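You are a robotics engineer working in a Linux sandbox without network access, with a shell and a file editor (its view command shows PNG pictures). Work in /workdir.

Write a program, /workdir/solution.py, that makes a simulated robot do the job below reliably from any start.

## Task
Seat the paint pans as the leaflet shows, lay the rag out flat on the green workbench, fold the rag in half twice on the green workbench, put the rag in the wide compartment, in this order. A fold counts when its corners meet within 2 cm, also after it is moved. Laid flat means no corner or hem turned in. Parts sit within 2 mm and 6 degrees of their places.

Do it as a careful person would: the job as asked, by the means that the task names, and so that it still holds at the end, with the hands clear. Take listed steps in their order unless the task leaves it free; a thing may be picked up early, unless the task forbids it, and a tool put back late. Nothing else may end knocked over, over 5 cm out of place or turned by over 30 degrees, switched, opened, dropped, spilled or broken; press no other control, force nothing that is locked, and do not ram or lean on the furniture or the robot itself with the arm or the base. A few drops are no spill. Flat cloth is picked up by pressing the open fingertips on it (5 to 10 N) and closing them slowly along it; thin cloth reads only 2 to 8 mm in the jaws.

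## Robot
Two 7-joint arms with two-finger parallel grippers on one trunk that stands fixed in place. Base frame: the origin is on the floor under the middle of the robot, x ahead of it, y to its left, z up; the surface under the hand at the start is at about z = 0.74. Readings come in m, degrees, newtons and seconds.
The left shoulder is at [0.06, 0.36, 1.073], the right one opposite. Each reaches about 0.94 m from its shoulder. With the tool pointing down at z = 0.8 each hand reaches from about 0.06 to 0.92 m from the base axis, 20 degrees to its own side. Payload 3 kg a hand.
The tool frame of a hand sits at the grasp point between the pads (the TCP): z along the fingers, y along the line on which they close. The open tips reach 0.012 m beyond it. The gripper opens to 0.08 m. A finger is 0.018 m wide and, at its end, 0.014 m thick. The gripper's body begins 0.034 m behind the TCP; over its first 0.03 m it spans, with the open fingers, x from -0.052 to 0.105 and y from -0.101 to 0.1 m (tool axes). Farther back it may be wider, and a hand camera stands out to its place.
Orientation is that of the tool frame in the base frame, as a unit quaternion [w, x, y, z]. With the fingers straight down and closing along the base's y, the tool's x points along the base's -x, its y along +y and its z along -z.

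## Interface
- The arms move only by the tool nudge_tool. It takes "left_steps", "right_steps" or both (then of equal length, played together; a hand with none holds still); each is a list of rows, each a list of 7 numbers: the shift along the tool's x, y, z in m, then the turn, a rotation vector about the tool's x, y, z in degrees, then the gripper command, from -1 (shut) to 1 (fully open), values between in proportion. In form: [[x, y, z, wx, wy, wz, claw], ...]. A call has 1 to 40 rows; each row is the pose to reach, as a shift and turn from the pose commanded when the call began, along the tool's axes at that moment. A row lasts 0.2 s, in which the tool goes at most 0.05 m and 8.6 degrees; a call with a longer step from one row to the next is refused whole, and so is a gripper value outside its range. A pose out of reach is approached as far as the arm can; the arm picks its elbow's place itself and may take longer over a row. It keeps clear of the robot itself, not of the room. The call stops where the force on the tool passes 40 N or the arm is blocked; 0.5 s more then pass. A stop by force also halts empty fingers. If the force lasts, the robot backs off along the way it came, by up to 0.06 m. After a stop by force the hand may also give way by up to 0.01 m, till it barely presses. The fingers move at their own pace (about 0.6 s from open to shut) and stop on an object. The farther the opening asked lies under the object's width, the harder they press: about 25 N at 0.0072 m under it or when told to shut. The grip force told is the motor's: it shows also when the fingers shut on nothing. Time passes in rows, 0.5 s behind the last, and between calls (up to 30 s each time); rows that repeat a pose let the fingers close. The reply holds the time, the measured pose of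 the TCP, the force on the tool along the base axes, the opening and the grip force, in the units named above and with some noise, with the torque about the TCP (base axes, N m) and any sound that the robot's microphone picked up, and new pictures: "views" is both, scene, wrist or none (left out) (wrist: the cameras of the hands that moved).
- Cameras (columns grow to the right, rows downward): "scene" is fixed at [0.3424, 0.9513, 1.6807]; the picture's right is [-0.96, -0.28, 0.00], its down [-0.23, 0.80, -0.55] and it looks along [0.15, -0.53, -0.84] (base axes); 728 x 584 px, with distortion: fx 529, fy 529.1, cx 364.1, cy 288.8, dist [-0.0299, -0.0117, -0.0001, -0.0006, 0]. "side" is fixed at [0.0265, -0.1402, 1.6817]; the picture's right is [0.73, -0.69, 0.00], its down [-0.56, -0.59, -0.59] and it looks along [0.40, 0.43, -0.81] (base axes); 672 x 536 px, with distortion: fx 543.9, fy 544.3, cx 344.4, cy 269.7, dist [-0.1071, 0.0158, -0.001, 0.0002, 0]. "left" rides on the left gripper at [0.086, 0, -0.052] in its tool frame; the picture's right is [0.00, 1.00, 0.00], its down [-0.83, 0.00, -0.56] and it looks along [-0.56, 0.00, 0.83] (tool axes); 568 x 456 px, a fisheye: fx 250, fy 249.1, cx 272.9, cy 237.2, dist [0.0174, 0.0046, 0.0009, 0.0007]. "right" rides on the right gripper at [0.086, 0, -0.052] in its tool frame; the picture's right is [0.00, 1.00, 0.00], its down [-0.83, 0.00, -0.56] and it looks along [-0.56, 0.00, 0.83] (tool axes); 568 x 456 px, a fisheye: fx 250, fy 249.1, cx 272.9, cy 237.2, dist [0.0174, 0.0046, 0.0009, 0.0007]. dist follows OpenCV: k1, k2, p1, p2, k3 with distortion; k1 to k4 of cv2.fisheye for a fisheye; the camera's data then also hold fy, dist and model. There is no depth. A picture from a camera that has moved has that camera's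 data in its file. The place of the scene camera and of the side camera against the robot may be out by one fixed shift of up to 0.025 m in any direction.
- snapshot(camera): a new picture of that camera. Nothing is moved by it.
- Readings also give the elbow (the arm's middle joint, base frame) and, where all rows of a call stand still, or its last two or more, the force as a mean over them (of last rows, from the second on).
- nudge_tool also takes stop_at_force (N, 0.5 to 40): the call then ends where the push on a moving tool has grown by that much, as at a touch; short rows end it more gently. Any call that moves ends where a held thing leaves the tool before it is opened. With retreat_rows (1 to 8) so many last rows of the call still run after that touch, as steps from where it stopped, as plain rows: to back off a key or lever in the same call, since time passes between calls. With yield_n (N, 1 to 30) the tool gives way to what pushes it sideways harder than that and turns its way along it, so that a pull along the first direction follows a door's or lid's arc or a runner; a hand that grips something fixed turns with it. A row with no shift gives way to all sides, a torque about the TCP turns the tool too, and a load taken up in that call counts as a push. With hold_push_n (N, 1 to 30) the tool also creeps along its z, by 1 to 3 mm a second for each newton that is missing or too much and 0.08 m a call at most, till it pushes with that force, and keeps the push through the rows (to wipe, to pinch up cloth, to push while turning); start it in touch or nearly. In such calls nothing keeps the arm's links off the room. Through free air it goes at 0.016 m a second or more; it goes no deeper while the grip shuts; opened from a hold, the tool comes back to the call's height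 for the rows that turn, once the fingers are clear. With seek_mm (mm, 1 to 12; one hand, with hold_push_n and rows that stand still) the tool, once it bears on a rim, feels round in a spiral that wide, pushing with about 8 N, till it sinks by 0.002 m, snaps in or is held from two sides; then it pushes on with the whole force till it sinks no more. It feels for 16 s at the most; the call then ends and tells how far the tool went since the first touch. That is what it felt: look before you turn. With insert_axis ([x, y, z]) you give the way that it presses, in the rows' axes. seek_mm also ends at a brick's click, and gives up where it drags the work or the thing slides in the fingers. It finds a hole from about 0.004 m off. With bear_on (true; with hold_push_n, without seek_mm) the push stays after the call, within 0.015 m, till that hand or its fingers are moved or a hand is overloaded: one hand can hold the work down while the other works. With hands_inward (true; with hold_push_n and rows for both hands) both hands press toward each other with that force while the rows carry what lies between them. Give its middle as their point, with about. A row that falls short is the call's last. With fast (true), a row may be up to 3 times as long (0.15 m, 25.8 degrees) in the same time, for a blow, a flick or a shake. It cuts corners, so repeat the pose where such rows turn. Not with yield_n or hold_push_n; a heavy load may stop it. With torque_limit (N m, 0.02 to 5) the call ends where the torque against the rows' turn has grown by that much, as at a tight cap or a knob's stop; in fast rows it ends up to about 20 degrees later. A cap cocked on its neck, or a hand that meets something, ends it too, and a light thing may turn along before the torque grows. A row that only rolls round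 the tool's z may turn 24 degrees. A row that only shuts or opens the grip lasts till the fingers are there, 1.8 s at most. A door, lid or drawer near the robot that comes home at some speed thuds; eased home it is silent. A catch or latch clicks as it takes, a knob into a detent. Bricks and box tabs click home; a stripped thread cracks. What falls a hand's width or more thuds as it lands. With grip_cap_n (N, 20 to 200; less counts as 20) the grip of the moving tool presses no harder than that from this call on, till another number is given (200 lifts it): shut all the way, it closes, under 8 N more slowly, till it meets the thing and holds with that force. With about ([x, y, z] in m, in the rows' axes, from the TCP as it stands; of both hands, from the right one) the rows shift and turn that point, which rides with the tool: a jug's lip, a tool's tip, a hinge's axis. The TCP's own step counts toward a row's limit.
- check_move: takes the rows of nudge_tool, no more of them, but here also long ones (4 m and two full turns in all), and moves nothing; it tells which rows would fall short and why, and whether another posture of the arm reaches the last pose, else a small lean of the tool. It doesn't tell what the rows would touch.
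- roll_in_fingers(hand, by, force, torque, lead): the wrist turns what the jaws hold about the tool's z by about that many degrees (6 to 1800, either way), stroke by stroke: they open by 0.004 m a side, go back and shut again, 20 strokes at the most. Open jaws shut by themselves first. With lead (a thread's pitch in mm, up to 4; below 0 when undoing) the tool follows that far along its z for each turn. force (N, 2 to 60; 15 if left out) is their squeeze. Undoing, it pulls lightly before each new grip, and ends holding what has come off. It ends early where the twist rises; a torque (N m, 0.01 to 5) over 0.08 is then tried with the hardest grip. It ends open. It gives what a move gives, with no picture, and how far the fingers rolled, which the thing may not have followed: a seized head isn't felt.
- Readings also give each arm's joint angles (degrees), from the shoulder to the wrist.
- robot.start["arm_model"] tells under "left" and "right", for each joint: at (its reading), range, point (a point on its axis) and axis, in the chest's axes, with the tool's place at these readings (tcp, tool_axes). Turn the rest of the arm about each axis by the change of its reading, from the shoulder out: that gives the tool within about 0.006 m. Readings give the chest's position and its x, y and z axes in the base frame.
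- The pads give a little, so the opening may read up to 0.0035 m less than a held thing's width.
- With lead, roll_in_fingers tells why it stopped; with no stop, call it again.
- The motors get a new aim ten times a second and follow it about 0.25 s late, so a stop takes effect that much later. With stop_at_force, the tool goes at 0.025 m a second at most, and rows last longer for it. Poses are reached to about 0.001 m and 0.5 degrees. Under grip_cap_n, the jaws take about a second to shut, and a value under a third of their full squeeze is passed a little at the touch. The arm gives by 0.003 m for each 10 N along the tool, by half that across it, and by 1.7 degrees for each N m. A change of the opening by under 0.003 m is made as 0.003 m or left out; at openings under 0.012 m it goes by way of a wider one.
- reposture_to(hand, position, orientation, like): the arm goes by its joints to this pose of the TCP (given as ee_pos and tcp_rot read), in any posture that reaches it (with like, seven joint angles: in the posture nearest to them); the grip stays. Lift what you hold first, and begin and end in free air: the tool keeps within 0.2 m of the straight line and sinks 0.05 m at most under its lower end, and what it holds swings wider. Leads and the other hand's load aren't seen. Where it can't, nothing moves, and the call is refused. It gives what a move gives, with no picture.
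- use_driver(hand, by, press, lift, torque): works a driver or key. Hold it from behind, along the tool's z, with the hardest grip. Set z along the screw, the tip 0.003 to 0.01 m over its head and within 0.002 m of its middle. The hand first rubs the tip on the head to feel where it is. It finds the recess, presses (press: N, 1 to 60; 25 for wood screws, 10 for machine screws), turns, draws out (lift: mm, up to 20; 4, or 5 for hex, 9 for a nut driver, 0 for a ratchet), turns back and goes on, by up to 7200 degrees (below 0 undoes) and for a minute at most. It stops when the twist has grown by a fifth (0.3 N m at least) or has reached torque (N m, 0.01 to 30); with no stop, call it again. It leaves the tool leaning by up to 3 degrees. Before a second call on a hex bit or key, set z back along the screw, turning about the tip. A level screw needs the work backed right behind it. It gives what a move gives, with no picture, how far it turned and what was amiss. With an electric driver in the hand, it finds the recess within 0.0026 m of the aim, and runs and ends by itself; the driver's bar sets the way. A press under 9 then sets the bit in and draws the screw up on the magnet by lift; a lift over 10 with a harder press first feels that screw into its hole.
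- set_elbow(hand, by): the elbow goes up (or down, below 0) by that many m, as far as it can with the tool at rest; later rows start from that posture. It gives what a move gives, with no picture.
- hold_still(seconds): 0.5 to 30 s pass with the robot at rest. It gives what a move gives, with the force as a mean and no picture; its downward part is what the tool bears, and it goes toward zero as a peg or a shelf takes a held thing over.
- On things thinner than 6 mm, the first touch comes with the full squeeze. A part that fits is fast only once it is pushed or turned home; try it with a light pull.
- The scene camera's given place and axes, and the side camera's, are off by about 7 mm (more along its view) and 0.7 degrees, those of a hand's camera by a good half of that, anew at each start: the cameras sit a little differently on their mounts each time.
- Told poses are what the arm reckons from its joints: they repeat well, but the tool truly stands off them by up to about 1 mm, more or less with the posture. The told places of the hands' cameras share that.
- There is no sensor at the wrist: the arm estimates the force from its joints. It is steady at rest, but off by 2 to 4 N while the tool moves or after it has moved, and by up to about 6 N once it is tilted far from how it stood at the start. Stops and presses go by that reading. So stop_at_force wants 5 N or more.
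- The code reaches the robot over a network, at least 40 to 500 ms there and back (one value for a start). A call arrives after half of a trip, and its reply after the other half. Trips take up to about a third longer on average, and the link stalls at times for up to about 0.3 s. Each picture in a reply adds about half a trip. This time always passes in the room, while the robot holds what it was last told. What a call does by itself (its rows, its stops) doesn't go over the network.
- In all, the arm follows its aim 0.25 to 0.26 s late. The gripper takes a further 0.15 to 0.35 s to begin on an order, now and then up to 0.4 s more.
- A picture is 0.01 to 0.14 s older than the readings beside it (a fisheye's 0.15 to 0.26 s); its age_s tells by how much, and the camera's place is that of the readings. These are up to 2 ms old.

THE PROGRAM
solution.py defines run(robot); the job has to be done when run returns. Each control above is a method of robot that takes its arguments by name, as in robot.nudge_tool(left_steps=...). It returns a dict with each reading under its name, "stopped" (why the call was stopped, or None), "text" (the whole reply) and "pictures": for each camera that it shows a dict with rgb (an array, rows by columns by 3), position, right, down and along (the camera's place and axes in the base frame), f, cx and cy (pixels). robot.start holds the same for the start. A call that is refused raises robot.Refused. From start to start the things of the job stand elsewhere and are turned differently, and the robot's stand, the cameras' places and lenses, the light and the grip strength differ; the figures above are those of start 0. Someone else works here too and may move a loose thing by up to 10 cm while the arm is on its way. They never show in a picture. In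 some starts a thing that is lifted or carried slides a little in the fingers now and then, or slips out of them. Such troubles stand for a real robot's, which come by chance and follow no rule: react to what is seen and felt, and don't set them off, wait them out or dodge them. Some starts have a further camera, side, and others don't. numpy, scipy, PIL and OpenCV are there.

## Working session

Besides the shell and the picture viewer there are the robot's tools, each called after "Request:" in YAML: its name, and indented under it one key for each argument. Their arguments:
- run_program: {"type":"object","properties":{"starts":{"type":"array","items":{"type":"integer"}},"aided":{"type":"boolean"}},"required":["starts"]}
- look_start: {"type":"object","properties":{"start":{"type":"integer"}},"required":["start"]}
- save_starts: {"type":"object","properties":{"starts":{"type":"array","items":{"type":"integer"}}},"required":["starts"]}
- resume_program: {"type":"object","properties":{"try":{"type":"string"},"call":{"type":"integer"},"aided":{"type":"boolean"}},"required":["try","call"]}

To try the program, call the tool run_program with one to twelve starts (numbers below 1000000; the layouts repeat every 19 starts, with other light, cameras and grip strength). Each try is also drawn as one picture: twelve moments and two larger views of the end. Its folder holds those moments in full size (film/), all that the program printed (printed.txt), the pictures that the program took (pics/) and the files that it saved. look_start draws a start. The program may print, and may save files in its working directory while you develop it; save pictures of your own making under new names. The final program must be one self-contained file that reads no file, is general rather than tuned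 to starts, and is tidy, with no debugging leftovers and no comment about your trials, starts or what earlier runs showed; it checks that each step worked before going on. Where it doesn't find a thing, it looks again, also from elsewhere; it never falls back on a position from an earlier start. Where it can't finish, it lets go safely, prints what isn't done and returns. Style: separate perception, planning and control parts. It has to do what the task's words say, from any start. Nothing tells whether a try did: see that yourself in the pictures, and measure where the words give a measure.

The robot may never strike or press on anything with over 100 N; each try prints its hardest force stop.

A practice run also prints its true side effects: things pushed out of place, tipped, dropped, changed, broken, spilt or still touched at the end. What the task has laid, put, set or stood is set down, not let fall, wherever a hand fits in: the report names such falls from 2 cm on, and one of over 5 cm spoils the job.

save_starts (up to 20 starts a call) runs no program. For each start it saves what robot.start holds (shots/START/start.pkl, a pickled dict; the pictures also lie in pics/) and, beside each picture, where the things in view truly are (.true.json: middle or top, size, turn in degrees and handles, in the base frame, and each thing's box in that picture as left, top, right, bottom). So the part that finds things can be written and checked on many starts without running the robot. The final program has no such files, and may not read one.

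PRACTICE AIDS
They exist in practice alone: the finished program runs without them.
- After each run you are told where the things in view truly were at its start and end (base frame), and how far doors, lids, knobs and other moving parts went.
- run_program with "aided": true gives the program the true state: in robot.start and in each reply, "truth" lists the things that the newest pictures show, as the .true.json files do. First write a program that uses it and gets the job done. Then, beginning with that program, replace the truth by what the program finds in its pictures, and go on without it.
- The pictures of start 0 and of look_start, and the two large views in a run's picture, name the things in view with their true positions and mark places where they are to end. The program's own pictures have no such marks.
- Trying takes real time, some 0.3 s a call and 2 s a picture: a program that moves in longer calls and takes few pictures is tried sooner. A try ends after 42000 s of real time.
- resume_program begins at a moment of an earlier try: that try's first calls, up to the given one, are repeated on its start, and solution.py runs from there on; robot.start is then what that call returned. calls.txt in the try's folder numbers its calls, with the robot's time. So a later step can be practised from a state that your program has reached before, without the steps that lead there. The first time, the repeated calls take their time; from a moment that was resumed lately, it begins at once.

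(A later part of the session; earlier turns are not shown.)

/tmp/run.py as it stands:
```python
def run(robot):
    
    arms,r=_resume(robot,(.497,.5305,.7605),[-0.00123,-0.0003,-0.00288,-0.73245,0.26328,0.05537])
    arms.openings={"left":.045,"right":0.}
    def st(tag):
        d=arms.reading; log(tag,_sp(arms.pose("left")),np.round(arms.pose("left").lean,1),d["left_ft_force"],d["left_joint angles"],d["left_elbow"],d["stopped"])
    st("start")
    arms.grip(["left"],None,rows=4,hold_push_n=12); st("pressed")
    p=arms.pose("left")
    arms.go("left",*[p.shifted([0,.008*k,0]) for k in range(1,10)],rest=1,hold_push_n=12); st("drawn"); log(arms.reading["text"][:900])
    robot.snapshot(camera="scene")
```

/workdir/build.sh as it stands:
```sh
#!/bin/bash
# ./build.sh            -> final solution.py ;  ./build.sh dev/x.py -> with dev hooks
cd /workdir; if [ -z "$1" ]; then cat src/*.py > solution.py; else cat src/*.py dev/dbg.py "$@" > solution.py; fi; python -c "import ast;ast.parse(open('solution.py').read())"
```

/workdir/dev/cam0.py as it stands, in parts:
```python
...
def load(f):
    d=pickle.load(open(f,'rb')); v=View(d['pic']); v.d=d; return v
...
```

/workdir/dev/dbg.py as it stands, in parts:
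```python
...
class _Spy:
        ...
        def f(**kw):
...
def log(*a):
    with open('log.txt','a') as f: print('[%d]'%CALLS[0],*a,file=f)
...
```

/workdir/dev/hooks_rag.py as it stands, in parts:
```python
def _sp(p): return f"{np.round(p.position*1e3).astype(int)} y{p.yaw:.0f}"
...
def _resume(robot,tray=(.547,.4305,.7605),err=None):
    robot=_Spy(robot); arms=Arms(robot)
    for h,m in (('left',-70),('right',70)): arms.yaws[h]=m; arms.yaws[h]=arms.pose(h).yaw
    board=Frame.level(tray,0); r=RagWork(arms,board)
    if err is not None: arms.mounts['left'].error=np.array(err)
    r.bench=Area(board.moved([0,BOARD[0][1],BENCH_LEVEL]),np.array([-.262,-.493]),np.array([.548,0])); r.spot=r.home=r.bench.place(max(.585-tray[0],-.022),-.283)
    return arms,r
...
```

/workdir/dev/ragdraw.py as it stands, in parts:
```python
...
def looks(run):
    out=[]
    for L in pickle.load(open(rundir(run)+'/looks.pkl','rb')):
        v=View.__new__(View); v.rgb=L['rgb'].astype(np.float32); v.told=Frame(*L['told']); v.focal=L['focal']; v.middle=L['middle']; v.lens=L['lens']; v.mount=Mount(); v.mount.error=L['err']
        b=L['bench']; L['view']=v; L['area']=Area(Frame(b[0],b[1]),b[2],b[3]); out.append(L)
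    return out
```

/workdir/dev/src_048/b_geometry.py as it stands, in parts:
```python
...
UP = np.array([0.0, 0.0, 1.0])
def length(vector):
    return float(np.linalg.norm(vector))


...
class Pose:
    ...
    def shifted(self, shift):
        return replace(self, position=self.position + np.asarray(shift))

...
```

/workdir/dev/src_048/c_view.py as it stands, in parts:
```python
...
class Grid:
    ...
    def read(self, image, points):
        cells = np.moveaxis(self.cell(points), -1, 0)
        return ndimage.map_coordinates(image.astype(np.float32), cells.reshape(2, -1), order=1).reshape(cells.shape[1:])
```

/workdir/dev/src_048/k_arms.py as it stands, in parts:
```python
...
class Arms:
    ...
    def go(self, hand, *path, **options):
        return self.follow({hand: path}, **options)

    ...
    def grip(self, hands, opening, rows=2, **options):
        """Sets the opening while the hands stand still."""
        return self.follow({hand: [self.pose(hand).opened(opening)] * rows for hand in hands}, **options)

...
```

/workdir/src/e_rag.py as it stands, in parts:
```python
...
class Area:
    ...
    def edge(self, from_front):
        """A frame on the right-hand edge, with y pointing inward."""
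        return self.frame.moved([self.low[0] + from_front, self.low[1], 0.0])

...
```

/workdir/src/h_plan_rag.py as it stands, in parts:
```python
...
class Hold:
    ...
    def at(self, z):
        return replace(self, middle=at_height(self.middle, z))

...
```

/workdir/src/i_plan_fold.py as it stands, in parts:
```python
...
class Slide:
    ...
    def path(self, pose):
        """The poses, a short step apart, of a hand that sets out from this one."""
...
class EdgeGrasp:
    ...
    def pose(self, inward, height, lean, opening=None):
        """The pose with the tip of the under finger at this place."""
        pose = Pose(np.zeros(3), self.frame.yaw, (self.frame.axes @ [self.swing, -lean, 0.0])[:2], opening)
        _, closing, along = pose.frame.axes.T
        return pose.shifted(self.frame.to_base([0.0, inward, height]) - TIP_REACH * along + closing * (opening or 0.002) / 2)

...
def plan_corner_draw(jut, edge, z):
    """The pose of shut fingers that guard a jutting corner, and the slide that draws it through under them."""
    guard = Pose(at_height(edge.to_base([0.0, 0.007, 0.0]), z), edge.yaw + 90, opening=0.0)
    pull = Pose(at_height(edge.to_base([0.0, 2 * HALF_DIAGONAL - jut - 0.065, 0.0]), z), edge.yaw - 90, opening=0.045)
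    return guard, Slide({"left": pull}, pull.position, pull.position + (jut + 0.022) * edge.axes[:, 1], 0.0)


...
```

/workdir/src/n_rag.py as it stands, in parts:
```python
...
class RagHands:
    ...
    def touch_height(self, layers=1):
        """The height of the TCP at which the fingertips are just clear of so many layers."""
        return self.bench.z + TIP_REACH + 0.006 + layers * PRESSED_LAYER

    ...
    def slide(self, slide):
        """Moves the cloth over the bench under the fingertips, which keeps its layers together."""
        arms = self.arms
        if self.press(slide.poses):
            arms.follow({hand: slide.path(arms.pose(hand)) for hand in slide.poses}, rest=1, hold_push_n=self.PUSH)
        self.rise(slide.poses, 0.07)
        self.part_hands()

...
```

Request:
resume_program:
  try: "059_start71"
  call: 288
  aided: true

```text
start 71: the program crashed; ended at 870 s after 1 calls; force stops 0; side effects: paint rag is still touched; picture: runs/064_start71/film.png
truly, at the start (base frame, m): yellow paint pan middle [0.351, 0.71, 0.756], turned 91.0 degrees; orange paint pan middle [0.293, 0.787, 0.756], turned -102.0 degrees; red paint pan middle [0.358, 0.577, 0.756], turned 90.0 degrees; pink paint pan middle [0.295, 0.484, 0.756], turned 2.0 degrees; purple paint pan middle [0.259, 0.86, 0.753], turned 108.0 degrees; blue paint pan middle [0.358, 0.484, 0.756], turned 3.0 degrees; teal paint pan middle [0.358, 0.648, 0.756], turned -3.0 degrees; green paint pan middle [0.258, 0.567, 0.753], turned 57.0 degrees; brown paint pan middle [0.295, 0.73, 0.756], turned 0.0 degrees; black paint pan middle [0.368, 0.83, 0.756], turned 96.0 degrees; rag middle [0.469, 0.101, 0.763], its own corners [[0.512, 0.124, 0.741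], [0.423, 0.209, 0.752], [0.482, 0.105, 0.788], [0.483, -0.026, 0.741]], 25% lying open; green workbench top [0.657, 0.618, 0.74], turned 90.0 degrees; wide compartment top [0.527, 0.742, 0.755], turned 90.0 degrees
truly, at the end (base frame, m): yellow paint pan middle [0.351, 0.71, 0.756], turned 91.0 degrees; orange paint pan middle [0.293, 0.787, 0.756], turned -102.0 degrees; red paint pan middle [0.358, 0.577, 0.756], turned 90.0 degrees; pink paint pan middle [0.295, 0.484, 0.756], turned 2.0 degrees; purple paint pan middle [0.259, 0.86, 0.753], turned 108.0 degrees; blue paint pan middle [0.358, 0.484, 0.756], turned 3.0 degrees; teal paint pan middle [0.358, 0.648, 0.756], turned -3.0 degrees; green paint pan middle [0.258, 0.567, 0.753], turned 57.0 degrees; brown paint pan middle [0.295, 0.73, 0.756], turned 0.0 degrees; black paint pan middle [0.368, 0.83, 0.756], turned 96.0 degrees; rag middle [0.487, 0.069, 0.741], its own corners [[0.266, 0.066, 0.741], [0.48, -0.137, 0.738], [0.711, 0.071, 0.741], [0.488, 0.287, 0.742]], 98% lying open; green workbench top [0.657, 0.618, 0.74], turned 90.0 degrees; wide compartment top [0.527, 0.742, 0.755], turned 90.0 degrees; blue t-shirt middle [0.715, -0.229, 0.735], its own corners (two of the hem, then the upper outer ends) [[0.72, -0.148, 0.702], [0.738, -0.224, 0.701], [0.617, -0.245, 0.701], [0.788, -0.168, 0.703]], the middle of its top edge [0.662, -0.32, 0.702], 17% lying open; sketch box middle [0.527, 0.648, 0.761], turned -90.0 degrees; paint board middle [0.465, 0.648, 0.75], turned -90.0 degrees
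Traceback (most recent call last):
  File "solution.py", line 2408, in run
    arms.grip(["left"],None,rows=4,hold_push_n=12); st("pressed")
    ~~~~~~~~~^^^^^^^^^^^^^^^^^^^^^^^^^^^^^^^^^^^^^
  File "solution.py", line 1493, in grip
    return self.follow({hand: [self.pose(hand).opened(opening)] * rows for hand in hands}, **options)
           ~~~~~~~~~~~^^^^^^^^^^^^^^^^^^^^^^^^^^^^^^^^^^^^^^^^^^^^^^^^^^^^^^^^^^^^^^^^^^^^^^^^^^^^^^^
  File "solution.py", line 1481, in follow
    self.reading = self.robot.nudge_tool(**steps, **options)
                   ~~~~~~~~~~~~~~~~~~~~~^^^^^^^^^^^^^^^^^^^^
  File "solution.py", line 2308, in f
    rep=getattr(s._r,n)(**kw); CALLS[0]+=1; s._t(rep)
                                            ~~~~^^^^^
  File "solution.py", line 2304, in _t
    if o and t['name'] in ('paint leaflet','sketch box','paint board','blue t-shirt') and length(np.subtract(o['middle'],t['middle']))>.0021: log('   MOVED',t['name'],o['middle'],t['middle'])
                                                                                                             ~^^^^^^^^^^
KeyError: 'middle'
```

```bash
cd /workdir && python - <<'E'
s=open('dev/dbg.py').read()
s=s.replace("""            if o and t['name'] in ('paint leaflet','sketch box','paint board','blue t-shirt') and length(np.subtract(o['middle'],t['middle']))>.0021: log('   MOVED',t['name'],o['middle'],t['middle'])""",
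"""            if o and 'middle' in o and 'middle' in t and t['name'] in ('paint leaflet','sketch box','paint board','blue t-shirt') and length(np.subtract(o['middle'],t['middle']))>.0021: log('   MOVED',t['name'],o['middle'],t['middle'])""")
open('dev/dbg.py','w').write(s)
E
./build.sh dev/hooks_rag.py /tmp/run.py
```

```text
(no output)
```

Request:
resume_program:
  try: "059_start71"
  call: 288
  aided: true

```text
start 71: the program ran to its end; ended at 873 s after 3 calls; force stops 0; side effects: paint rag is still touched; picture: runs/065_start71/film.png
truly, at the start (base frame, m): yellow paint pan middle [0.351, 0.71, 0.756], turned 91.0 degrees; orange paint pan middle [0.293, 0.787, 0.756], turned -102.0 degrees; red paint pan middle [0.358, 0.577, 0.756], turned 90.0 degrees; pink paint pan middle [0.295, 0.484, 0.756], turned 2.0 degrees; purple paint pan middle [0.259, 0.86, 0.753], turned 108.0 degrees; blue paint pan middle [0.358, 0.484, 0.756], turned 3.0 degrees; teal paint pan middle [0.358, 0.648, 0.756], turned -3.0 degrees; green paint pan middle [0.258, 0.567, 0.753], turned 57.0 degrees; brown paint pan middle [0.295, 0.73, 0.756], turned 0.0 degrees; black paint pan middle [0.368, 0.83, 0.756], turned 96.0 degrees; rag middle [0.469, 0.101, 0.763], its own corners [[0.512, 0.124, 0.741], [0.423, 0.209, 0.752], [0.482, 0.105, 0.788], [0.483, -0.026, 0.741]], 25% lying open; green workbench top [0.657, 0.618, 0.74], turned 90.0 degrees; wide compartment top [0.527, 0.742, 0.755], turned 90.0 degrees
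truly, at the end (base frame, m): yellow paint pan middle [0.351, 0.71, 0.756], turned 91.0 degrees; orange paint pan middle [0.293, 0.787, 0.756], turned -102.0 degrees; red paint pan middle [0.358, 0.577, 0.756], turned 90.0 degrees; pink paint pan middle [0.295, 0.484, 0.756], turned 2.0 degrees; purple paint pan middle [0.259, 0.86, 0.753], turned 108.0 degrees; blue paint pan middle [0.358, 0.484, 0.756], turned 3.0 degrees; teal paint pan middle [0.358, 0.648, 0.756], turned -3.0 degrees; green paint pan middle [0.258, 0.567, 0.753], turned 57.0 degrees; brown paint pan middle [0.295, 0.73, 0.756], turned 0.0 degrees; black paint pan middle [0.368, 0.83, 0.756], turned 96.0 degrees; rag middle [0.487, 0.128, 0.741], its own corners [[0.279, 0.124, 0.741], [0.485, -0.107, 0.741], [0.696, 0.122, 0.741], [0.49, 0.357, 0.742]], 95% lying open; green workbench top [0.657, 0.618, 0.74], turned 90.0 degrees; wide compartment top [0.527, 0.742, 0.755], turned 90.0 degrees; blue t-shirt middle [0.715, -0.229, 0.735], its own corners (two of the hem, then the upper outer ends) [[0.72, -0.148, 0.702], [0.738, -0.224, 0.701], [0.617, -0.245, 0.701], [0.788, -0.168, 0.703]], the middle of its top edge [0.662, -0.32, 0.702], 17% lying open; sketch box middle [0.527, 0.648, 0.761], turned -90.0 degrees; paint board middle [0.465, 0.648, 0.75], turned -90.0 degrees
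```

```bash
cd /workdir && cat runs/065_start71/log.txt | cut -c1-1000
```

```text
[0] start [484 226 754] y-90 [-0.1 -0.1] [-1.0, 0.5, 6.2] [-13.3, 28.5, 22.9, 142.0, -43.9, 15.7, -40.1] [0.2792, 0.379, 1.314] None
[1] pressed [484 226 754] y-90 [-0.1 -0.1] [-2.0, 0.8, 11.0] [-13.2, 28.5, 22.9, 141.8, -43.8, 15.8, -40.2] [0.2792, 0.379, 1.314] None
[2] drawn [484 296 754] y-90 [-0.2  0. ] [-0.1, -3.6, 10.5] [-21.5, 27.1, 21.4, 144.6, -44.5, 13.7, -48.7] [0.2681, 0.4098, 1.3187] None
[2] clock: 872.3
left_ee_pos: [0.4844, 0.2963, 0.7539]
left_tcp_rot: [0.001, 0.708, 0.706, 0.001]
left_ft_force: [-0.1, -3.6, 10.5]
left_ft_torque: [0.12, 0.18, 0.11]
left_gripper_width: 0.0451
left_grip_force: 0.0
left_joint angles: [-21.5, 27.1, 21.4, 144.6, -44.5, 13.7, -48.7]
left_elbow: [0.2681, 0.4098, 1.3187]
right_ee_pos: [0.4841, -0.0879, 0.7543]
right_tcp_rot: [0.002, -0.706, 0.708, 0.002]
right_ft_force: [-0.7, 1.8, 0.7]
right_ft_torque: [-0.06, -0.22, 0.21]
right_gripper_width: 0.0
right_grip_force: 27.7
right_joint angles: [47.3, 30.7, -11.6, 133.2, 20.8, 17.6, -72.4]
right_elbow: [0.2288, -0.2019, 1.3039]
left joints allow a turn about the tool's z of: [180.0, -250.0]
chest position: [-0.0001, 0.0001, 1.0728]
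chest axes: [[1.0, 0.0, 0.0002], [0.0, 1.0, 0.0002], [-0.0002, -0.0002, 1.0]]
```

```bash
cd /workdir && ls runs/059_start71 runs | head -40; f=$(ls runs/059_start71/*.py 2>/dev/null | head -1); [ -n "$f" ] && grep -n "def turn_out" -A22 $f
```

```text
runs:
002_start1
003_start1
004_start1
005_start1
006_start1
007_start1
008_start1
009_start1
010_start1
011_start1
012_start1
013_start1
014_start1
015_start1
016_start1
017_start1
018_start1
018_start12
018_start6
019_start1
020_start1
021_start3
022_start1
023_start1
023_start3
024_start14
024_start18
024_start2
024_start3
024_start8
024_start9
025_start1
025_start14
025_start8
026_start1
027_start1
027_start11
027_start14
027_start3
2036:    def turn_out(self, cloth, turned_in):
2037-        """Turns the rag toward having a turned-in corner jut over the edge, and if it does, draws it through under a finger."""
2038-        arms, edge = self.arms, self.bench.edge(self.CORNER_SITE)
2039-        corner, gap = min(turned_in, key=lambda item: item[0] @ edge.axes[:2, 1])
2040-        jut = float(np.clip(2 * gap, 0.036, 0.06))
2041-        slide, juts = plan_corner_slide(cloth.middle, corner, jut, edge, self.touch_height())
2042-        self.slide(slide)
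2043-        self.spot = slide.goal
2044-        if not juts:
2045-            return
2046-        guard, draw = plan_corner_draw(jut, edge, self.touch_height())
2047-        if self.press({"right": guard, **draw.poses}):
2048-            arms.slide("right", arms.pose("right").position + UP * 0.004)
2049-            arms.grip(["left"], None, rows=4, hold_push_n=12)
2050-            arms.go("left", *draw.path(arms.pose("left")), rest=1, hold_push_n=12)
2051-        self.rise(SIDES, 0.07)
2052-
2053-    def lay_by_one(self, pinch):
2054-        """Draws the rag out along the bench with the one hand that holds it. Gives the way it was drawn."""
2055-        arms = self.arms
2056-        for hand in self.holding():
2057-            self.rise(pinch.poses, max(0.0, self.bench.z + self.SAFE_HEIGHT - arms.pose(hand).position[2]))
2058-            self.part_hands()
```

```bash
cd /workdir && python - <<'E'
import pickle,numpy as np
L=pickle.load(open('runs/059_start71/looks.pkl','rb'))[17]; print([np.round(x,5).tolist() for x in L['bench']],L['call'])
E
cat > /tmp/run.py <<'E'
def run(robot):
    arms,r=_resume(robot,(.497,.5305,.7605),[-0.00123,-0.0003,-0.00288,-0.73245,0.26328,0.05537])
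    arms.openings={"left":.045,"right":0.}
    def st(tag):
        d=arms.reading; log(tag,_sp(arms.pose("left")),np.round(arms.pose("left").lean,1),d["left_ft_force"],d["left_joint angles"],d["right_ee_pos"],d["stopped"])
    st("start")
    for k in range(6):
        guard, draw = plan_corner_draw(.06, r.bench.edge(.25), r.touch_height())
        arms.grip(["left"],None,rows=4,hold_push_n=12); st("pressed")
        p=arms.pose("left")
        arms.go("left", *draw.path(p)[:3], rest=1, hold_push_n=12); st("drawn")
        arms.go("left",arms.pose("left").shifted(UP*.02),p.shifted(UP*.02),p.shifted(UP*.012),rest=1); arms.grip(["left"],None,rows=9,hold_push_n=7)
E
./build.sh dev/hooks_rag.py /tmp/run.py
```

```text
[[0.49619, 0.39812, 0.73956], [[1.0, -0.00051, 0.0], [0.00051, 1.0, 0.0], [0.0, 0.0, 1.0]], [-0.26209, -0.49299], [0.54815, 0.0]] 277
```

Request:
resume_program:
  try: "059_start71"
  call: 288
  aided: true

```text
start 71: the program ran to its end; ended at 909 s after 24 calls; force stops 1, the hardest at 62 N; side effects: paint rag is still touched; picture: runs/066_start71/film.png
truly, at the start (base frame, m): yellow paint pan middle [0.351, 0.71, 0.756], turned 91.0 degrees; orange paint pan middle [0.293, 0.787, 0.756], turned -102.0 degrees; red paint pan middle [0.358, 0.577, 0.756], turned 90.0 degrees; pink paint pan middle [0.295, 0.484, 0.756], turned 2.0 degrees; purple paint pan middle [0.259, 0.86, 0.753], turned 108.0 degrees; blue paint pan middle [0.358, 0.484, 0.756], turned 3.0 degrees; teal paint pan middle [0.358, 0.648, 0.756], turned -3.0 degrees; green paint pan middle [0.258, 0.567, 0.753], turned 57.0 degrees; brown paint pan middle [0.295, 0.73, 0.756], turned 0.0 degrees; black paint pan middle [0.368, 0.83, 0.756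], turned 96.0 degrees; rag middle [0.469, 0.101, 0.763], its own corners [[0.512, 0.124, 0.741], [0.423, 0.209, 0.752], [0.482, 0.105, 0.788], [0.483, -0.026, 0.741]], 25% lying open; green workbench top [0.657, 0.618, 0.74], turned 90.0 degrees; wide compartment top [0.527, 0.742, 0.755], turned 90.0 degrees
truly, at the end (base frame, m): yellow paint pan middle [0.351, 0.71, 0.756], turned 91.0 degrees; orange paint pan middle [0.293, 0.787, 0.756], turned -102.0 degrees; red paint pan middle [0.358, 0.577, 0.756], turned 90.0 degrees; pink paint pan middle [0.295, 0.484, 0.756], turned 2.0 degrees; purple paint pan middle [0.259, 0.86, 0.753], turned 108.0 degrees; blue paint pan middle [0.358, 0.484, 0.756], turned 3.0 degrees; teal paint pan middle [0.358, 0.648, 0.756], turned -3.0 degrees; green paint pan middle [0.258, 0.567, 0.753], turned 57.0 degrees; brown paint pan middle [0.295, 0.73, 0.756], turned 0.0 degrees; black paint pan middle [0.368, 0.83, 0.756], turned 96.0 degrees; rag middle [0.488, 0.092, 0.742], its own corners [[0.278, 0.09, 0.741], [0.482, -0.104, 0.768], [0.699, 0.089, 0.741], [0.487, 0.316, 0.742]], 94% lying open; green workbench top [0.657, 0.618, 0.74], turned 90.0 degrees; wide compartment top [0.527, 0.742, 0.755], turned 90.0 degrees; blue t-shirt middle [0.715, -0.229, 0.735], its own corners (two of the hem, then the upper outer ends) [[0.72, -0.148, 0.702], [0.738, -0.224, 0.701], [0.617, -0.245, 0.701], [0.788, -0.168, 0.703]], the middle of its top edge [0.662, -0.32, 0.702], 17% lying open; sketch box middle [0.527, 0.648, 0.761], turned -90.0 degrees; paint board middle [0.465, 0.648, 0.75], turned -90.0 degrees
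```

```bash
cd /workdir && cat runs/066_start71/log.txt | cut -c1-300
```

```text
[0] start [484 226 754] y-90 [-0.1 -0.1] [-1.0, 0.5, 6.2] [-13.3, 28.5, 22.9, 142.0, -43.9, 15.7, -40.1] [0.4841, -0.0879, 0.754] None
[1] pressed [484 226 754] y-90 [-0.1 -0.1] [-2.0, 0.8, 11.0] [-13.2, 28.5, 22.9, 141.8, -43.8, 15.8, -40.2] [0.4841, -0.0879, 0.7542] None
[2]    stopped: in row 2 (left hand): the force on the tool passed its limit at 62 N (the readings
[2]    FORCE nudge_tool {'hold_push_n': 12} [('left', [0.4838, 0.2262, 0.7542], [-0.3, -0.4, 1.4], [-13.4, 28.4, 23.1, 142.0, -43.6, 15.9, -40.4]), ('right', [0.4841, -0.0879, 0.7542], [-0.5, 1.1, 0.2], [47.3, 30.7, -11.6, 133.2, 20.8, 17.6, -72.4])]
[2] drawn [484 226 754] y-90 [ 0.1 -0.1] [-0.3, -0.4, 1.4] [-13.4, 28.4, 23.1, 142.0, -43.6, 15.9, -40.4] [0.4841, -0.0879, 0.7542] stopped in row 2 (left hand): the force on the tool passed its limit at 62 N (the readings are from after the stop); the commanded pose is now the measured one
[5] pressed [484 226 754] y-90 [-0.  -0.2] [-0.6, 0.1, 3.3] [-13.2, 28.5, 23.0, 141.8, -43.6, 15.9, -40.4] [0.4841, -0.0879, 0.7542] None
[6] drawn [486 246 754] y-90 [-0.2 -0. ] [-0.7, -4.2, 13.1] [-15.5, 28.1, 22.4, 142.7, -43.9, 15.0, -42.7] [0.4841, -0.0879, 0.7541] None
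[9] pressed [483 228 754] y-90 [-0.  -0.2] [-0.3, -0.6, 6.0] [-13.3, 28.4, 22.7, 142.2, -43.5, 15.6, -40.6] [0.4841, -0.0879, 0.7542] None
[10] drawn [484 248 754] y-90 [0.  0.2] [0.2, -4.9, 12.8] [-15.7, 28.0, 22.3, 143.0, -43.7, 14.8, -43.1] [0.4841, -0.0878, 0.7543] None
[13] pressed [482 230 754] y-90 [-0.1 -0.6] [-1.5, 0.4, 3.1] [-12.9, 28.1, 22.3, 142.3, -44.0, 15.7, -40.6] [0.4841, -0.0879, 0.7542] None
[14] drawn [482 250 754] y-90 [-0.1 -0.4] [-0.8, -3.7, 12.8] [-15.3, 27.6, 21.7, 143.3, -44.3, 14.8, -42.9] [0.4841, -0.0878, 0.7543] None
[17] pressed [482 233 754] y-90 [-0.  -0.6] [0.7, -0.2, 7.4] [-13.0, 28.0, 22.0, 142.5, -44.0, 15.6, -40.8] [0.4841, -0.0879, 0.7543] None
[18] drawn [482 253 754] y-90 [-0.1 -0.6] [-0.4, -4.0, 10.4] [-15.3, 27.5, 21.4, 143.5, -44.3, 14.7, -43.2] [0.4842, -0.0876, 0.7543] None
[21] pressed [481 235 754] y-90 [-0.1 -0.6] [-2.9, 0.9, 16.3] [-13.0, 27.9, 21.6, 142.7, -44.1, 15.3, -41.0] [0.4841, -0.0879, 0.7543] None
[22] drawn [482 255 754] y-90 [-0.2 -0.5] [-1.1, -5.0, 11.1] [-15.4, 27.4, 21.3, 143.7, -44.2, 14.5, -43.6] [0.4841, -0.0876, 0.7543] None
```

```bash
cd /workdir && cat > dev/drawx.py <<'E'
def _go(robot,body):
    arms,r=_resume(robot,(.497,.5305,.7605),[-0.00123,-0.0003,-0.00288,-0.73245,0.26328,0.05537])
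    arms.openings={"left":.045,"right":0.}
    def st(tag):
        d=arms.reading; log(tag,'t%.2f'%d['clock'],np.round(arms.pose("left").position*1e3,1),np.round(arms.pose("left").lean,1),d["left_ft_force"],d["left_joint angles"],(d["stopped"] or '')[:70])
    guard, draw = plan_corner_draw(.06, r.bench.edge(.25), r.touch_height())
    arms.grip(["left"],None,rows=4,hold_push_n=12); st("pressed")
    body(arms,draw.path(arms.pose("left")),st)
E
cat > /tmp/run.py <<'E'
def run(robot):
    def b(arms,path,st):
        arms.go("left",*path[:3],rest=1); st('plain')
    _go(robot,b)
E
./build.sh dev/hooks_rag.py dev/drawx.py /tmp/run.py
```

```text
(no output)
```

Request:
resume_program:
  try: "059_start71"
  call: 288

```text
start 71: the program ran to its end; ended at 871 s after 2 calls; force stops 0; side effects: paint rag is still touched; picture: runs/067_start71/film.png
truly, at the start (base frame, m): yellow paint pan middle [0.351, 0.71, 0.756], turned 91.0 degrees; orange paint pan middle [0.293, 0.787, 0.756], turned -102.0 degrees; red paint pan middle [0.358, 0.577, 0.756], turned 90.0 degrees; pink paint pan middle [0.295, 0.484, 0.756], turned 2.0 degrees; purple paint pan middle [0.259, 0.86, 0.753], turned 108.0 degrees; blue paint pan middle [0.358, 0.484, 0.756], turned 3.0 degrees; teal paint pan middle [0.358, 0.648, 0.756], turned -3.0 degrees; green paint pan middle [0.258, 0.567, 0.753], turned 57.0 degrees; brown paint pan middle [0.295, 0.73, 0.756], turned 0.0 degrees; black paint pan middle [0.368, 0.83, 0.756], turned 96.0 degrees; rag middle [0.469, 0.101, 0.763], its own corners [[0.512, 0.124, 0.741], [0.423, 0.209, 0.752], [0.482, 0.105, 0.788], [0.483, -0.026, 0.741]], 25% lying open; green workbench top [0.657, 0.618, 0.74],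 turned 90.0 degrees; wide compartment top [0.527, 0.742, 0.755], turned 90.0 degrees
truly, at the end (base frame, m): yellow paint pan middle [0.351, 0.71, 0.756], turned 91.0 degrees; orange paint pan middle [0.293, 0.787, 0.756], turned -102.0 degrees; red paint pan middle [0.358, 0.577, 0.756], turned 90.0 degrees; pink paint pan middle [0.295, 0.484, 0.756], turned 2.0 degrees; purple paint pan middle [0.259, 0.86, 0.753], turned 108.0 degrees; blue paint pan middle [0.358, 0.484, 0.756], turned 3.0 degrees; teal paint pan middle [0.358, 0.648, 0.756], turned -3.0 degrees; green paint pan middle [0.258, 0.567, 0.753], turned 57.0 degrees; brown paint pan middle [0.295, 0.73, 0.756], turned 0.0 degrees; black paint pan middle [0.368, 0.83, 0.756], turned 96.0 degrees; rag middle [0.487, 0.084, 0.741], its own corners [[0.268, 0.084, 0.741], [0.481, -0.123, 0.758], [0.708, 0.081, 0.741], [0.49, 0.309, 0.742]], 100% lying open; green workbench top [0.657, 0.618, 0.74], turned 90.0 degrees; wide compartment top [0.527, 0.742, 0.755], turned 90.0 degrees; blue t-shirt middle [0.715, -0.229, 0.735], its own corners (two of the hem, then the upper outer ends) [[0.72, -0.148, 0.702], [0.738, -0.224, 0.701], [0.617, -0.245, 0.701], [0.788, -0.168, 0.703]], the middle of its top edge [0.662, -0.32, 0.702], 17% lying open; sketch box middle [0.527, 0.648, 0.761], turned -90.0 degrees; paint board middle [0.465, 0.648, 0.75], turned -90.0 degrees
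```

```bash
cd /workdir && cat runs/067_start71/log.txt | cut -c1-300
```

```text
[1] pressed t869.70 [484.2 225.8 753.8] [-0.1 -0.1] [-2.0, 0.8, 11.0] [-13.2, 28.5, 22.9, 141.8, -43.8, 15.8, -40.2] 
[2] plain t871.10 [485.  246.9 754. ] [-0.2 -0. ] [0.0, -3.9, 11.1] [-15.7, 28.1, 22.4, 142.8, -44.0, 14.9, -42.7] 
```

```bash
cd /workdir && cat > /tmp/run.py <<'E'
def run(robot):
    def b(arms,path,st):
        p=arms.pose("left"); rng=np.random.default_rng(1); n={True:0,False:0}
        arms.go("left",p.shifted(UP*.02)); arms.slide("right",arms.pose("right").position+UP*.05)
        for k in range(60):
            hold=k%2==0; way=1 if k%4<2 else -1; q=p.shifted([0,-.03,0]); s=rng.uniform(.006,.008)
            arms.go("left",arms.pose("left").at(.775),q.at(.775),q.at(.766),step=.022); arms.grip(["left"],None,rows=9,hold_push_n=7); arms.grip(["left"],None,rows=4,hold_push_n=12)
            a=arms.pose("left"); f0=arms.reading['left_ft_force'][2]
            ok=arms.go("left",*[a.shifted([0,way*s*j,0]) for j in (1,2,3)],rest=1,**({'hold_push_n':12} if hold else {}))
            n[hold]+=not ok; F.append((hold,f0,arms.reading['left_ft_force'][2]))
        log(n); log(np.array(F)[::2,1:].T.round(0)); log(np.array(F)[1::2,1:].T.round(0)); st('end')
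    F=[]
    _go(robot,b)
E
./build.sh dev/hooks_rag.py dev/drawx.py /tmp/run.py
```

```text
(no output)
```

Request:
resume_program:
  try: "059_start71"
  call: 288

```text
start 71: the program ran to its end; ended at 1268 s after 243 calls; force stops 0; side effects: paint rag is still touched; picture: runs/068_start71/film.png
truly, at the start (base frame, m): yellow paint pan middle [0.351, 0.71, 0.756], turned 91.0 degrees; orange paint pan middle [0.293, 0.787, 0.756], turned -102.0 degrees; red paint pan middle [0.358, 0.577, 0.756], turned 90.0 degrees; pink paint pan middle [0.295, 0.484, 0.756], turned 2.0 degrees; purple paint pan middle [0.259, 0.86, 0.753], turned 108.0 degrees; blue paint pan middle [0.358, 0.484, 0.756], turned 3.0 degrees; teal paint pan middle [0.358, 0.648, 0.756], turned -3.0 degrees; green paint pan middle [0.258, 0.567, 0.753], turned 57.0 degrees; brown paint pan middle [0.295, 0.73, 0.756], turned 0.0 degrees; black paint pan middle [0.368, 0.83, 0.756], turned 96.0 degrees; rag middle [0.469, 0.101, 0.763], its own corners [[0.512, 0.124, 0.741], [0.423, 0.209, 0.752], [0.482, 0.105, 0.788], [0.483, -0.026, 0.741]], 25% lying open; green workbench top [0.657, 0.618, 0.74], turned 90.0 degrees; wide compartment top [0.527, 0.742, 0.755], turned 90.0 degrees
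truly, at the end (base frame, m): yellow paint pan middle [0.351, 0.71, 0.756], turned 91.0 degrees; orange paint pan middle [0.293, 0.787, 0.756], turned -102.0 degrees; red paint pan middle [0.358, 0.577, 0.756], turned 90.0 degrees; pink paint pan middle [0.295, 0.484, 0.756], turned 2.0 degrees; purple paint pan middle [0.259, 0.86, 0.753], turned 108.0 degrees; blue paint pan middle [0.358, 0.484, 0.756], turned 3.0 degrees; teal paint pan middle [0.358, 0.648, 0.756], turned -3.0 degrees; green paint pan middle [0.258, 0.567, 0.753], turned 57.0 degrees; brown paint pan middle [0.295, 0.73, 0.756], turned 0.0 degrees; black paint pan middle [0.368, 0.83, 0.756], turned 96.0 degrees; rag middle [0.494, 0.098, 0.744], its own corners [[0.273, 0.127, 0.742], [0.483, -0.057, 0.763], [0.716, 0.102, 0.741], [0.508, 0.287, 0.742]], 85% lying open; green workbench top [0.657, 0.618, 0.74], turned 90.0 degrees; wide compartment top [0.527, 0.742, 0.755], turned 90.0 degrees; blue t-shirt middle [0.715, -0.229, 0.735], its own corners (two of the hem, then the upper outer ends) [[0.72, -0.148, 0.702], [0.738, -0.224, 0.701], [0.617, -0.245, 0.701], [0.788, -0.168, 0.703]], the middle of its top edge [0.662, -0.32, 0.702], 17% lying open
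```

```bash
cd /workdir && cat runs/068_start71/log.txt | cut -c1-300
```

```text
[1] pressed t869.70 [484.2 225.8 753.8] [-0.1 -0.1] [-2.0, 0.8, 11.0] [-13.2, 28.5, 22.9, 141.8, -43.8, 15.8, -40.2] 
[243] {True: 0, False: 0}
[243] [[ 4.  4.  5.  5.  4.  7. 21. 24.  5.  4.  5. 12.  3.  5. 31. 28. 23. 26. 29. 31.  8. 23. 15.  4.  6.  4.  6.  8.  4.  5.]
 [11. 10. 12. 11. 13.  9. 11. 16. 11. 11. 11. 11. 12. 12. 10. 12. 14.  9. 13. 10. 14. 14. 13. 12. 12. 12. 12. 10. 13. 12.]]
[243] [[ 5. 12.  4. 13. 27. 20. 13. 27.  4.  4.  6.  9.  5. 29.  5.  5.  4. 12. 17.  8.  7. 27. 28.  7. 15.  7. 27.  5. 10. 26.]
 [11. 10. 12.  7. 11.  8. 12. 12. 10.  8. 14. 15.  9. 12. 12. 11. 10. 11. 11. 10. 10. 17. 10. 13. 12. 13. 10. 11. 13. 11.]]
[243] end t1267.70 [483.5 175.1 753.4] [-0.2 -0.3] [-0.6, 4.0, 10.8] [-1.7, 28.8, 19.0, 139.6, -36.4, 15.8, -39.5] 
```

```bash
cd /workdir && cat > /tmp/run.py <<'E'
def run(robot):
    def b(arms,path,st):
        p=arms.pose("left")
        arms.go("left",p.shifted(UP*.02)); arms.slide("right",arms.pose("right").position+UP*.05)
        def trial(q,push,tag):
            out=[]
            for k in range(3):
                arms.go("left",arms.pose("left").at(.775),q.at(.775),q.at(.766),step=.022); arms.grip(["left"],None,rows=9,hold_push_n=7); f=[arms.reading['left_ft_force'][2]]
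                arms.grip(["left"],None,rows=4,hold_push_n=push); f.append(arms.reading['left_ft_force'][2])
                for j in range(4): arms.grip(["left"],None,rows=1); f.append(arms.reading['left_ft_force'][2])
                out.append(np.round(f).astype(int).tolist())
            log(tag,push,out,arms.reading['left_joint angles'])
        q=p.shifted([0,-.03,0])
        for push in (7,9,12): trial(q,push,'same')
        for push in (7,12): trial(p.shifted([.11,-.14,0]),push,'far')
        trial(p.shifted([-.1,.04,0]),12,'bare')
    _go(robot,b)
E
./build.sh dev/hooks_rag.py dev/drawx.py /tmp/run.py
```

```text
(no output)
```

Request:
resume_program:
  try: "059_start71"
  call: 288

```text
start 71: the program ran to its end; ended at 1027 s after 129 calls; force stops 0; side effects: none; picture: runs/069_start71/film.png
truly, at the start (base frame, m): yellow paint pan middle [0.351, 0.71, 0.756], turned 91.0 degrees; orange paint pan middle [0.293, 0.787, 0.756], turned -102.0 degrees; red paint pan middle [0.358, 0.577, 0.756], turned 90.0 degrees; pink paint pan middle [0.295, 0.484, 0.756], turned 2.0 degrees; purple paint pan middle [0.259, 0.86, 0.753], turned 108.0 degrees; blue paint pan middle [0.358, 0.484, 0.756], turned 3.0 degrees; teal paint pan middle [0.358, 0.648, 0.756], turned -3.0 degrees; green paint pan middle [0.258, 0.567, 0.753], turned 57.0 degrees; brown paint pan middle [0.295, 0.73, 0.756], turned 0.0 degrees; black paint pan middle [0.368, 0.83, 0.756], turned 96.0 degrees; rag middle [0.469, 0.101, 0.763], its own corners [[0.512, 0.124, 0.741], [0.423, 0.209, 0.752], [0.482, 0.105, 0.788], [0.483, -0.026, 0.741]], 25% lying open; green workbench top [0.657, 0.618, 0.74], turned 90.0 degrees; wide compartment top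 [0.527, 0.742, 0.755], turned 90.0 degrees
truly, at the end (base frame, m): yellow paint pan middle [0.351, 0.71, 0.756], turned 91.0 degrees; orange paint pan middle [0.293, 0.787, 0.756], turned -102.0 degrees; red paint pan middle [0.358, 0.577, 0.756], turned 90.0 degrees; pink paint pan middle [0.295, 0.484, 0.756], turned 2.0 degrees; purple paint pan middle [0.259, 0.86, 0.753], turned 108.0 degrees; blue paint pan middle [0.358, 0.484, 0.756], turned 3.0 degrees; teal paint pan middle [0.358, 0.648, 0.756], turned -3.0 degrees; green paint pan middle [0.258, 0.567, 0.753], turned 57.0 degrees; brown paint pan middle [0.295, 0.73, 0.756], turned 0.0 degrees; black paint pan middle [0.368, 0.83, 0.756], turned 96.0 degrees; rag middle [0.488, 0.069, 0.741], its own corners [[0.266, 0.067, 0.741], [0.481, -0.136, 0.732], [0.712, 0.069, 0.741], [0.489, 0.287, 0.742]], 98% lying open; green workbench top [0.657, 0.618, 0.74], turned 90.0 degrees; wide compartment top [0.527, 0.742, 0.755], turned 90.0 degrees; blue t-shirt middle [0.715, -0.229, 0.735], its own corners (two of the hem, then the upper outer ends) [[0.72, -0.148, 0.702], [0.738, -0.224, 0.701], [0.617, -0.245, 0.701], [0.788, -0.168, 0.703]], the middle of its top edge [0.662, -0.32, 0.702], 17% lying open; sketch box middle [0.527, 0.648, 0.761], turned -90.0 degrees; paint board middle [0.465, 0.648, 0.75], turned -90.0 degrees
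```

```bash
cd /workdir && cat $(ls -d runs/*_start71 | tail -1)/log.txt | cut -c1-300
```

```text
[1] pressed t869.70 [484.2 225.8 753.8] [-0.1 -0.1] [-2.0, 0.8, 11.0] [-13.2, 28.5, 22.9, 141.8, -43.8, 15.8, -40.2] 
[24] same 7 [[5, 12, 11, 7, 3, 2], [7, 6, 6, 6, 6, 6], [4, 8, 8, 8, 8, 8]] [-9.5, 29.4, 23.3, 140.0, -43.0, 17.2, -37.2]
[45] same 9 [[4, 9, 8, 8, 8, 8], [5, 8, 8, 8, 8, 8], [3, 4, 14, 3, 16, 6]] [-9.4, 29.4, 23.1, 140.2, -42.5, 16.6, -37.6]
[66] same 12 [[10, 7, 24, 10, 5, 10], [1, 7, 12, 7, 6, 5], [8, 6, 15, 4, 25, 5]] [-9.1, 29.3, 22.9, 140.2, -42.4, 16.6, -38.2]
[87] far 7 [[6, 6, 6, 6, 6, 6], [6, 6, 6, 6, 6, 6], [7, 7, 7, 7, 7, 7]] [0.2, 43.9, 26.0, 111.7, -35.0, 32.3, -39.8]
[108] far 12 [[8, 12, 12, 12, 12, 12], [6, 12, 12, 12, 12, 12], [9, 12, 12, 12, 12, 12]] [0.4, 43.8, 25.7, 111.8, -34.6, 32.1, -40.2]
[129] bare 12 [[9, 11, 11, 11, 11, 11], [5, 12, 12, 12, 12, 12], [3, 12, 12, 12, 12, 12]] [-3.0, 20.4, 6.3, 158.2, -56.5, 2.7, -30.6]
```

```bash
cd /workdir && cat src/m_pans.py | sed -n 1,150p
```

```text
# ======================================================================================
# Control: seating the pans
# ======================================================================================

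class PanWork:
    """Finds the tray and the pans, and seats each pan in the well behind the swatch of its colour."""

    LOOKOUTS = ((0.52, 0.48), (0.60, 0.55), (0.45, 0.35), (0.45, 0.70), (0.35, 0.55))
    FINGERTIP_GAP = 0.0022

    def __init__(self, arms, hand):
        self.arms, self.hand = arms, hand
        self.tray = None
        self.board = None
        self.palette = None
        self.pans = {}
        self.seated = set()

    def run(self):
        self.locate_tray()
        self.survey()
        for _ in range(3):
            for well in range(len(WELLS)):
                if well not in self.seated:
                    self.seat(well)
            self.inspect_tray()
            if len(self.seated) == len(WELLS):
                return
        raise Unfinished(f"{len(WELLS) - len(self.seated)} of the pans are not seated")

    # Moving and looking.

    @property
    def well_yaw(self):
        """The yaw at which the hand closes along the wells."""
        return wrapped(self.tray.yaw - 90, -45, 180)

    def travel(self, goal):
        """Goes to a pose by way of a height that clears everything in the paint set."""
        arms, hand = self.arms, self.hand
        for attempt in range(2):
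            now = arms.pose(hand)
            safe = self.tray.origin[2] + 0.042 + 0.0005 * max(length(now.lean), length(goal.lean))
            far = length((goal.position - now.position)[:2]) > 0.025 or abs(goal.yaw - now.yaw) > 15
            if attempt or far and arms.is_wound(hand):
                open_air = arms.shoulders[hand][:2] + 0.42 * unit((self.tray.origin - arms.shoulders[hand])[:2])
                arms.unwind(hand, Pose(at_height(open_air, safe + 0.1), float(np.clip(goal.yaw, -60, 60))))
                now, far = arms.pose(hand), True
            path = [now.at(max(now.position[2], safe)), goal.at(max(goal.position[2], safe))] if far else []
            arms.go(hand, *path, goal, rest=2)
            if "left the tool" in (arms.reading["stopped"] or ""):
                return False
            if arms.is_at(hand, goal):
                return True
        return False

    def view_from(self, pose):
        self.travel(pose)
        return self.arms.look(self.hand)

    def locate_tray(self):
        """Finds the tray, and calibrates the hand's camera on its swatches."""
        for x, y in self.LOOKOUTS * 2:
            lookout = Pose(np.array([x, y, BENCH_GUESS + 0.28]), 0.0, (3.0, 0.0), MAX_OPENING)
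            self.arms.go(self.hand, self.arms.pose(self.hand).at(lookout.position[2] + 0.02), lookout, rest=3)
            views = [self.arms.look(self.hand)]
            rough = find_tray(views[0], BENCH_GUESS - BENCH_LEVEL)
            self.tray = rough and fit_tray(views[0], rough, (0.005, 0.003))
            if self.tray is None:
                continue
            middle = self.tray.to_base([0.012, 0.0, 0.0])
            for turn, pitch in ((170, 12), (90, 18), (0, 26), (0, 0)):
                views.append(self.view_from(viewpoint(middle, self.well_yaw + turn, pitch, 0.175)))
            tray = calibrate_on_tray(views, self.tray)
            if tray is not None:
                self.tray, self.board, self.palette = tray, tray, Palette(views[1:], tray)
                return
        raise Unfinished("the tray of the paint set was not found")

    def track_tray(self, view):
        """Follows the box, which stands loose on its board. Tells whether this view bore it out."""
        tray = fit_tray(view, self.tray)
        if tray is not None:
            self.tray = tray
            return True
        for turn, distance in ((90, 0.22), (0, 0.3), (140, 0.3)):
            view = self.view_from(viewpoint(self.tray.origin, self.well_yaw + turn, 18, distance, None))
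            rough = find_tray(view, self.tray.origin[2])
            tray = None if rough is None else fit_tray(view, rough, (0.006, 0.005, 0.003, 0.0015))
            if tray is not None:
                self.tray = tray
                return False
        raise Unfinished("the tray of the paint set was lost from sight")

    def sight_tray(self):
        """Looks where the tray stands now."""
        self.track_tray(self.view_from(viewpoint(self.tray.origin, self.well_yaw + 90, 18, 0.22)))
        return self.tray

    def survey(self, wanted=None):
        """Looks over the board for the loose pans, and farther afield while some are missing."""
        wanted = set(range(len(WELLS))) - self.seated if wanted is None else {wanted}
        rounds = ([(-0.17, y, 0, 20, 0.2) for y in (-0.02, 0.12, 0.26)],
                  [(0.02, y, 0, 15, 0.22) for y in (0.21, 0.0)] + [(-0.17, y, -60, 20, 0.24) for y in (0.05, 0.22)],
                  [(x, y, 0, 20, 0.24) for y in (0.42, -0.2) for x in (-0.17, 0.02)])
        sightings = []
        for spots in rounds:
            for x, y, turn, pitch, distance in spots:
                target = self.tray.to_base([x, y, 0.0])
                view = self.view_from(viewpoint(target, self.well_yaw + 90 + turn, pitch, distance))
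                sightings += spot_pans(view, self.tray, target, 0.17)
            self.pans = self.named(sightings)
            if wanted <= set(self.pans):
                return

    def named(self, sightings):
        """The frames of the loose pans among the sightings, by the index of their well."""
        seats = [seat_frame(self.tray, well).origin for well in self.seated]
        loose = [s for s in sightings if all(length(s.frame.origin - seat) > 0.006 for seat in seats)
                 and not (is_over_tray(s.frame, self.tray) and self.palette.is_wood(s.colour))]
        pans = name_pans(loose, self.palette, sorted(set(range(len(WELLS))) - self.seated))
        return {well: settled(pan) for well, pan in pans.items()}

    def inspect_tray(self):
        """Checks all wells from above, and from close by those that leave a doubt."""
        seated = set()
        for x in (-0.016, 0.086):
            view = self.view_from(viewpoint(self.tray.to_base([x, 0.0, 0.0]), self.well_yaw, 26, 0.16))
            if self.track_tray(view):
                seated |= {well for well in range(len(WELLS)) if self.shows_seated(view, well)}
        self.seated = seated | {well for well in sorted(self.seated - seated) if self.inspect_well(well)}

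    def inspect_well(self, well):
        """Tells whether the right pan sits in a well; notes where the pans about it lie if not."""
        for turn, pitch, distance in ((0, 18, 0.14), (90, 22, 0.16), (0, 28, 0.17)):
            seat = seat_frame(self.tray, well).origin
            view = self.view_from(viewpoint(seat, self.well_yaw + turn, pitch, distance, None))
            if not self.track_tray(view):
                continue
            if self.shows_seated(view, well):
                return True
            self.seated.discard(well)
            seen = self.named(spot_pans(view, self.tray, seat, 0.1))
            self.pans.update(seen)
            if well in seen and seen[well].origin[2] > seat[2] + 0.002:
                break
        return False
```

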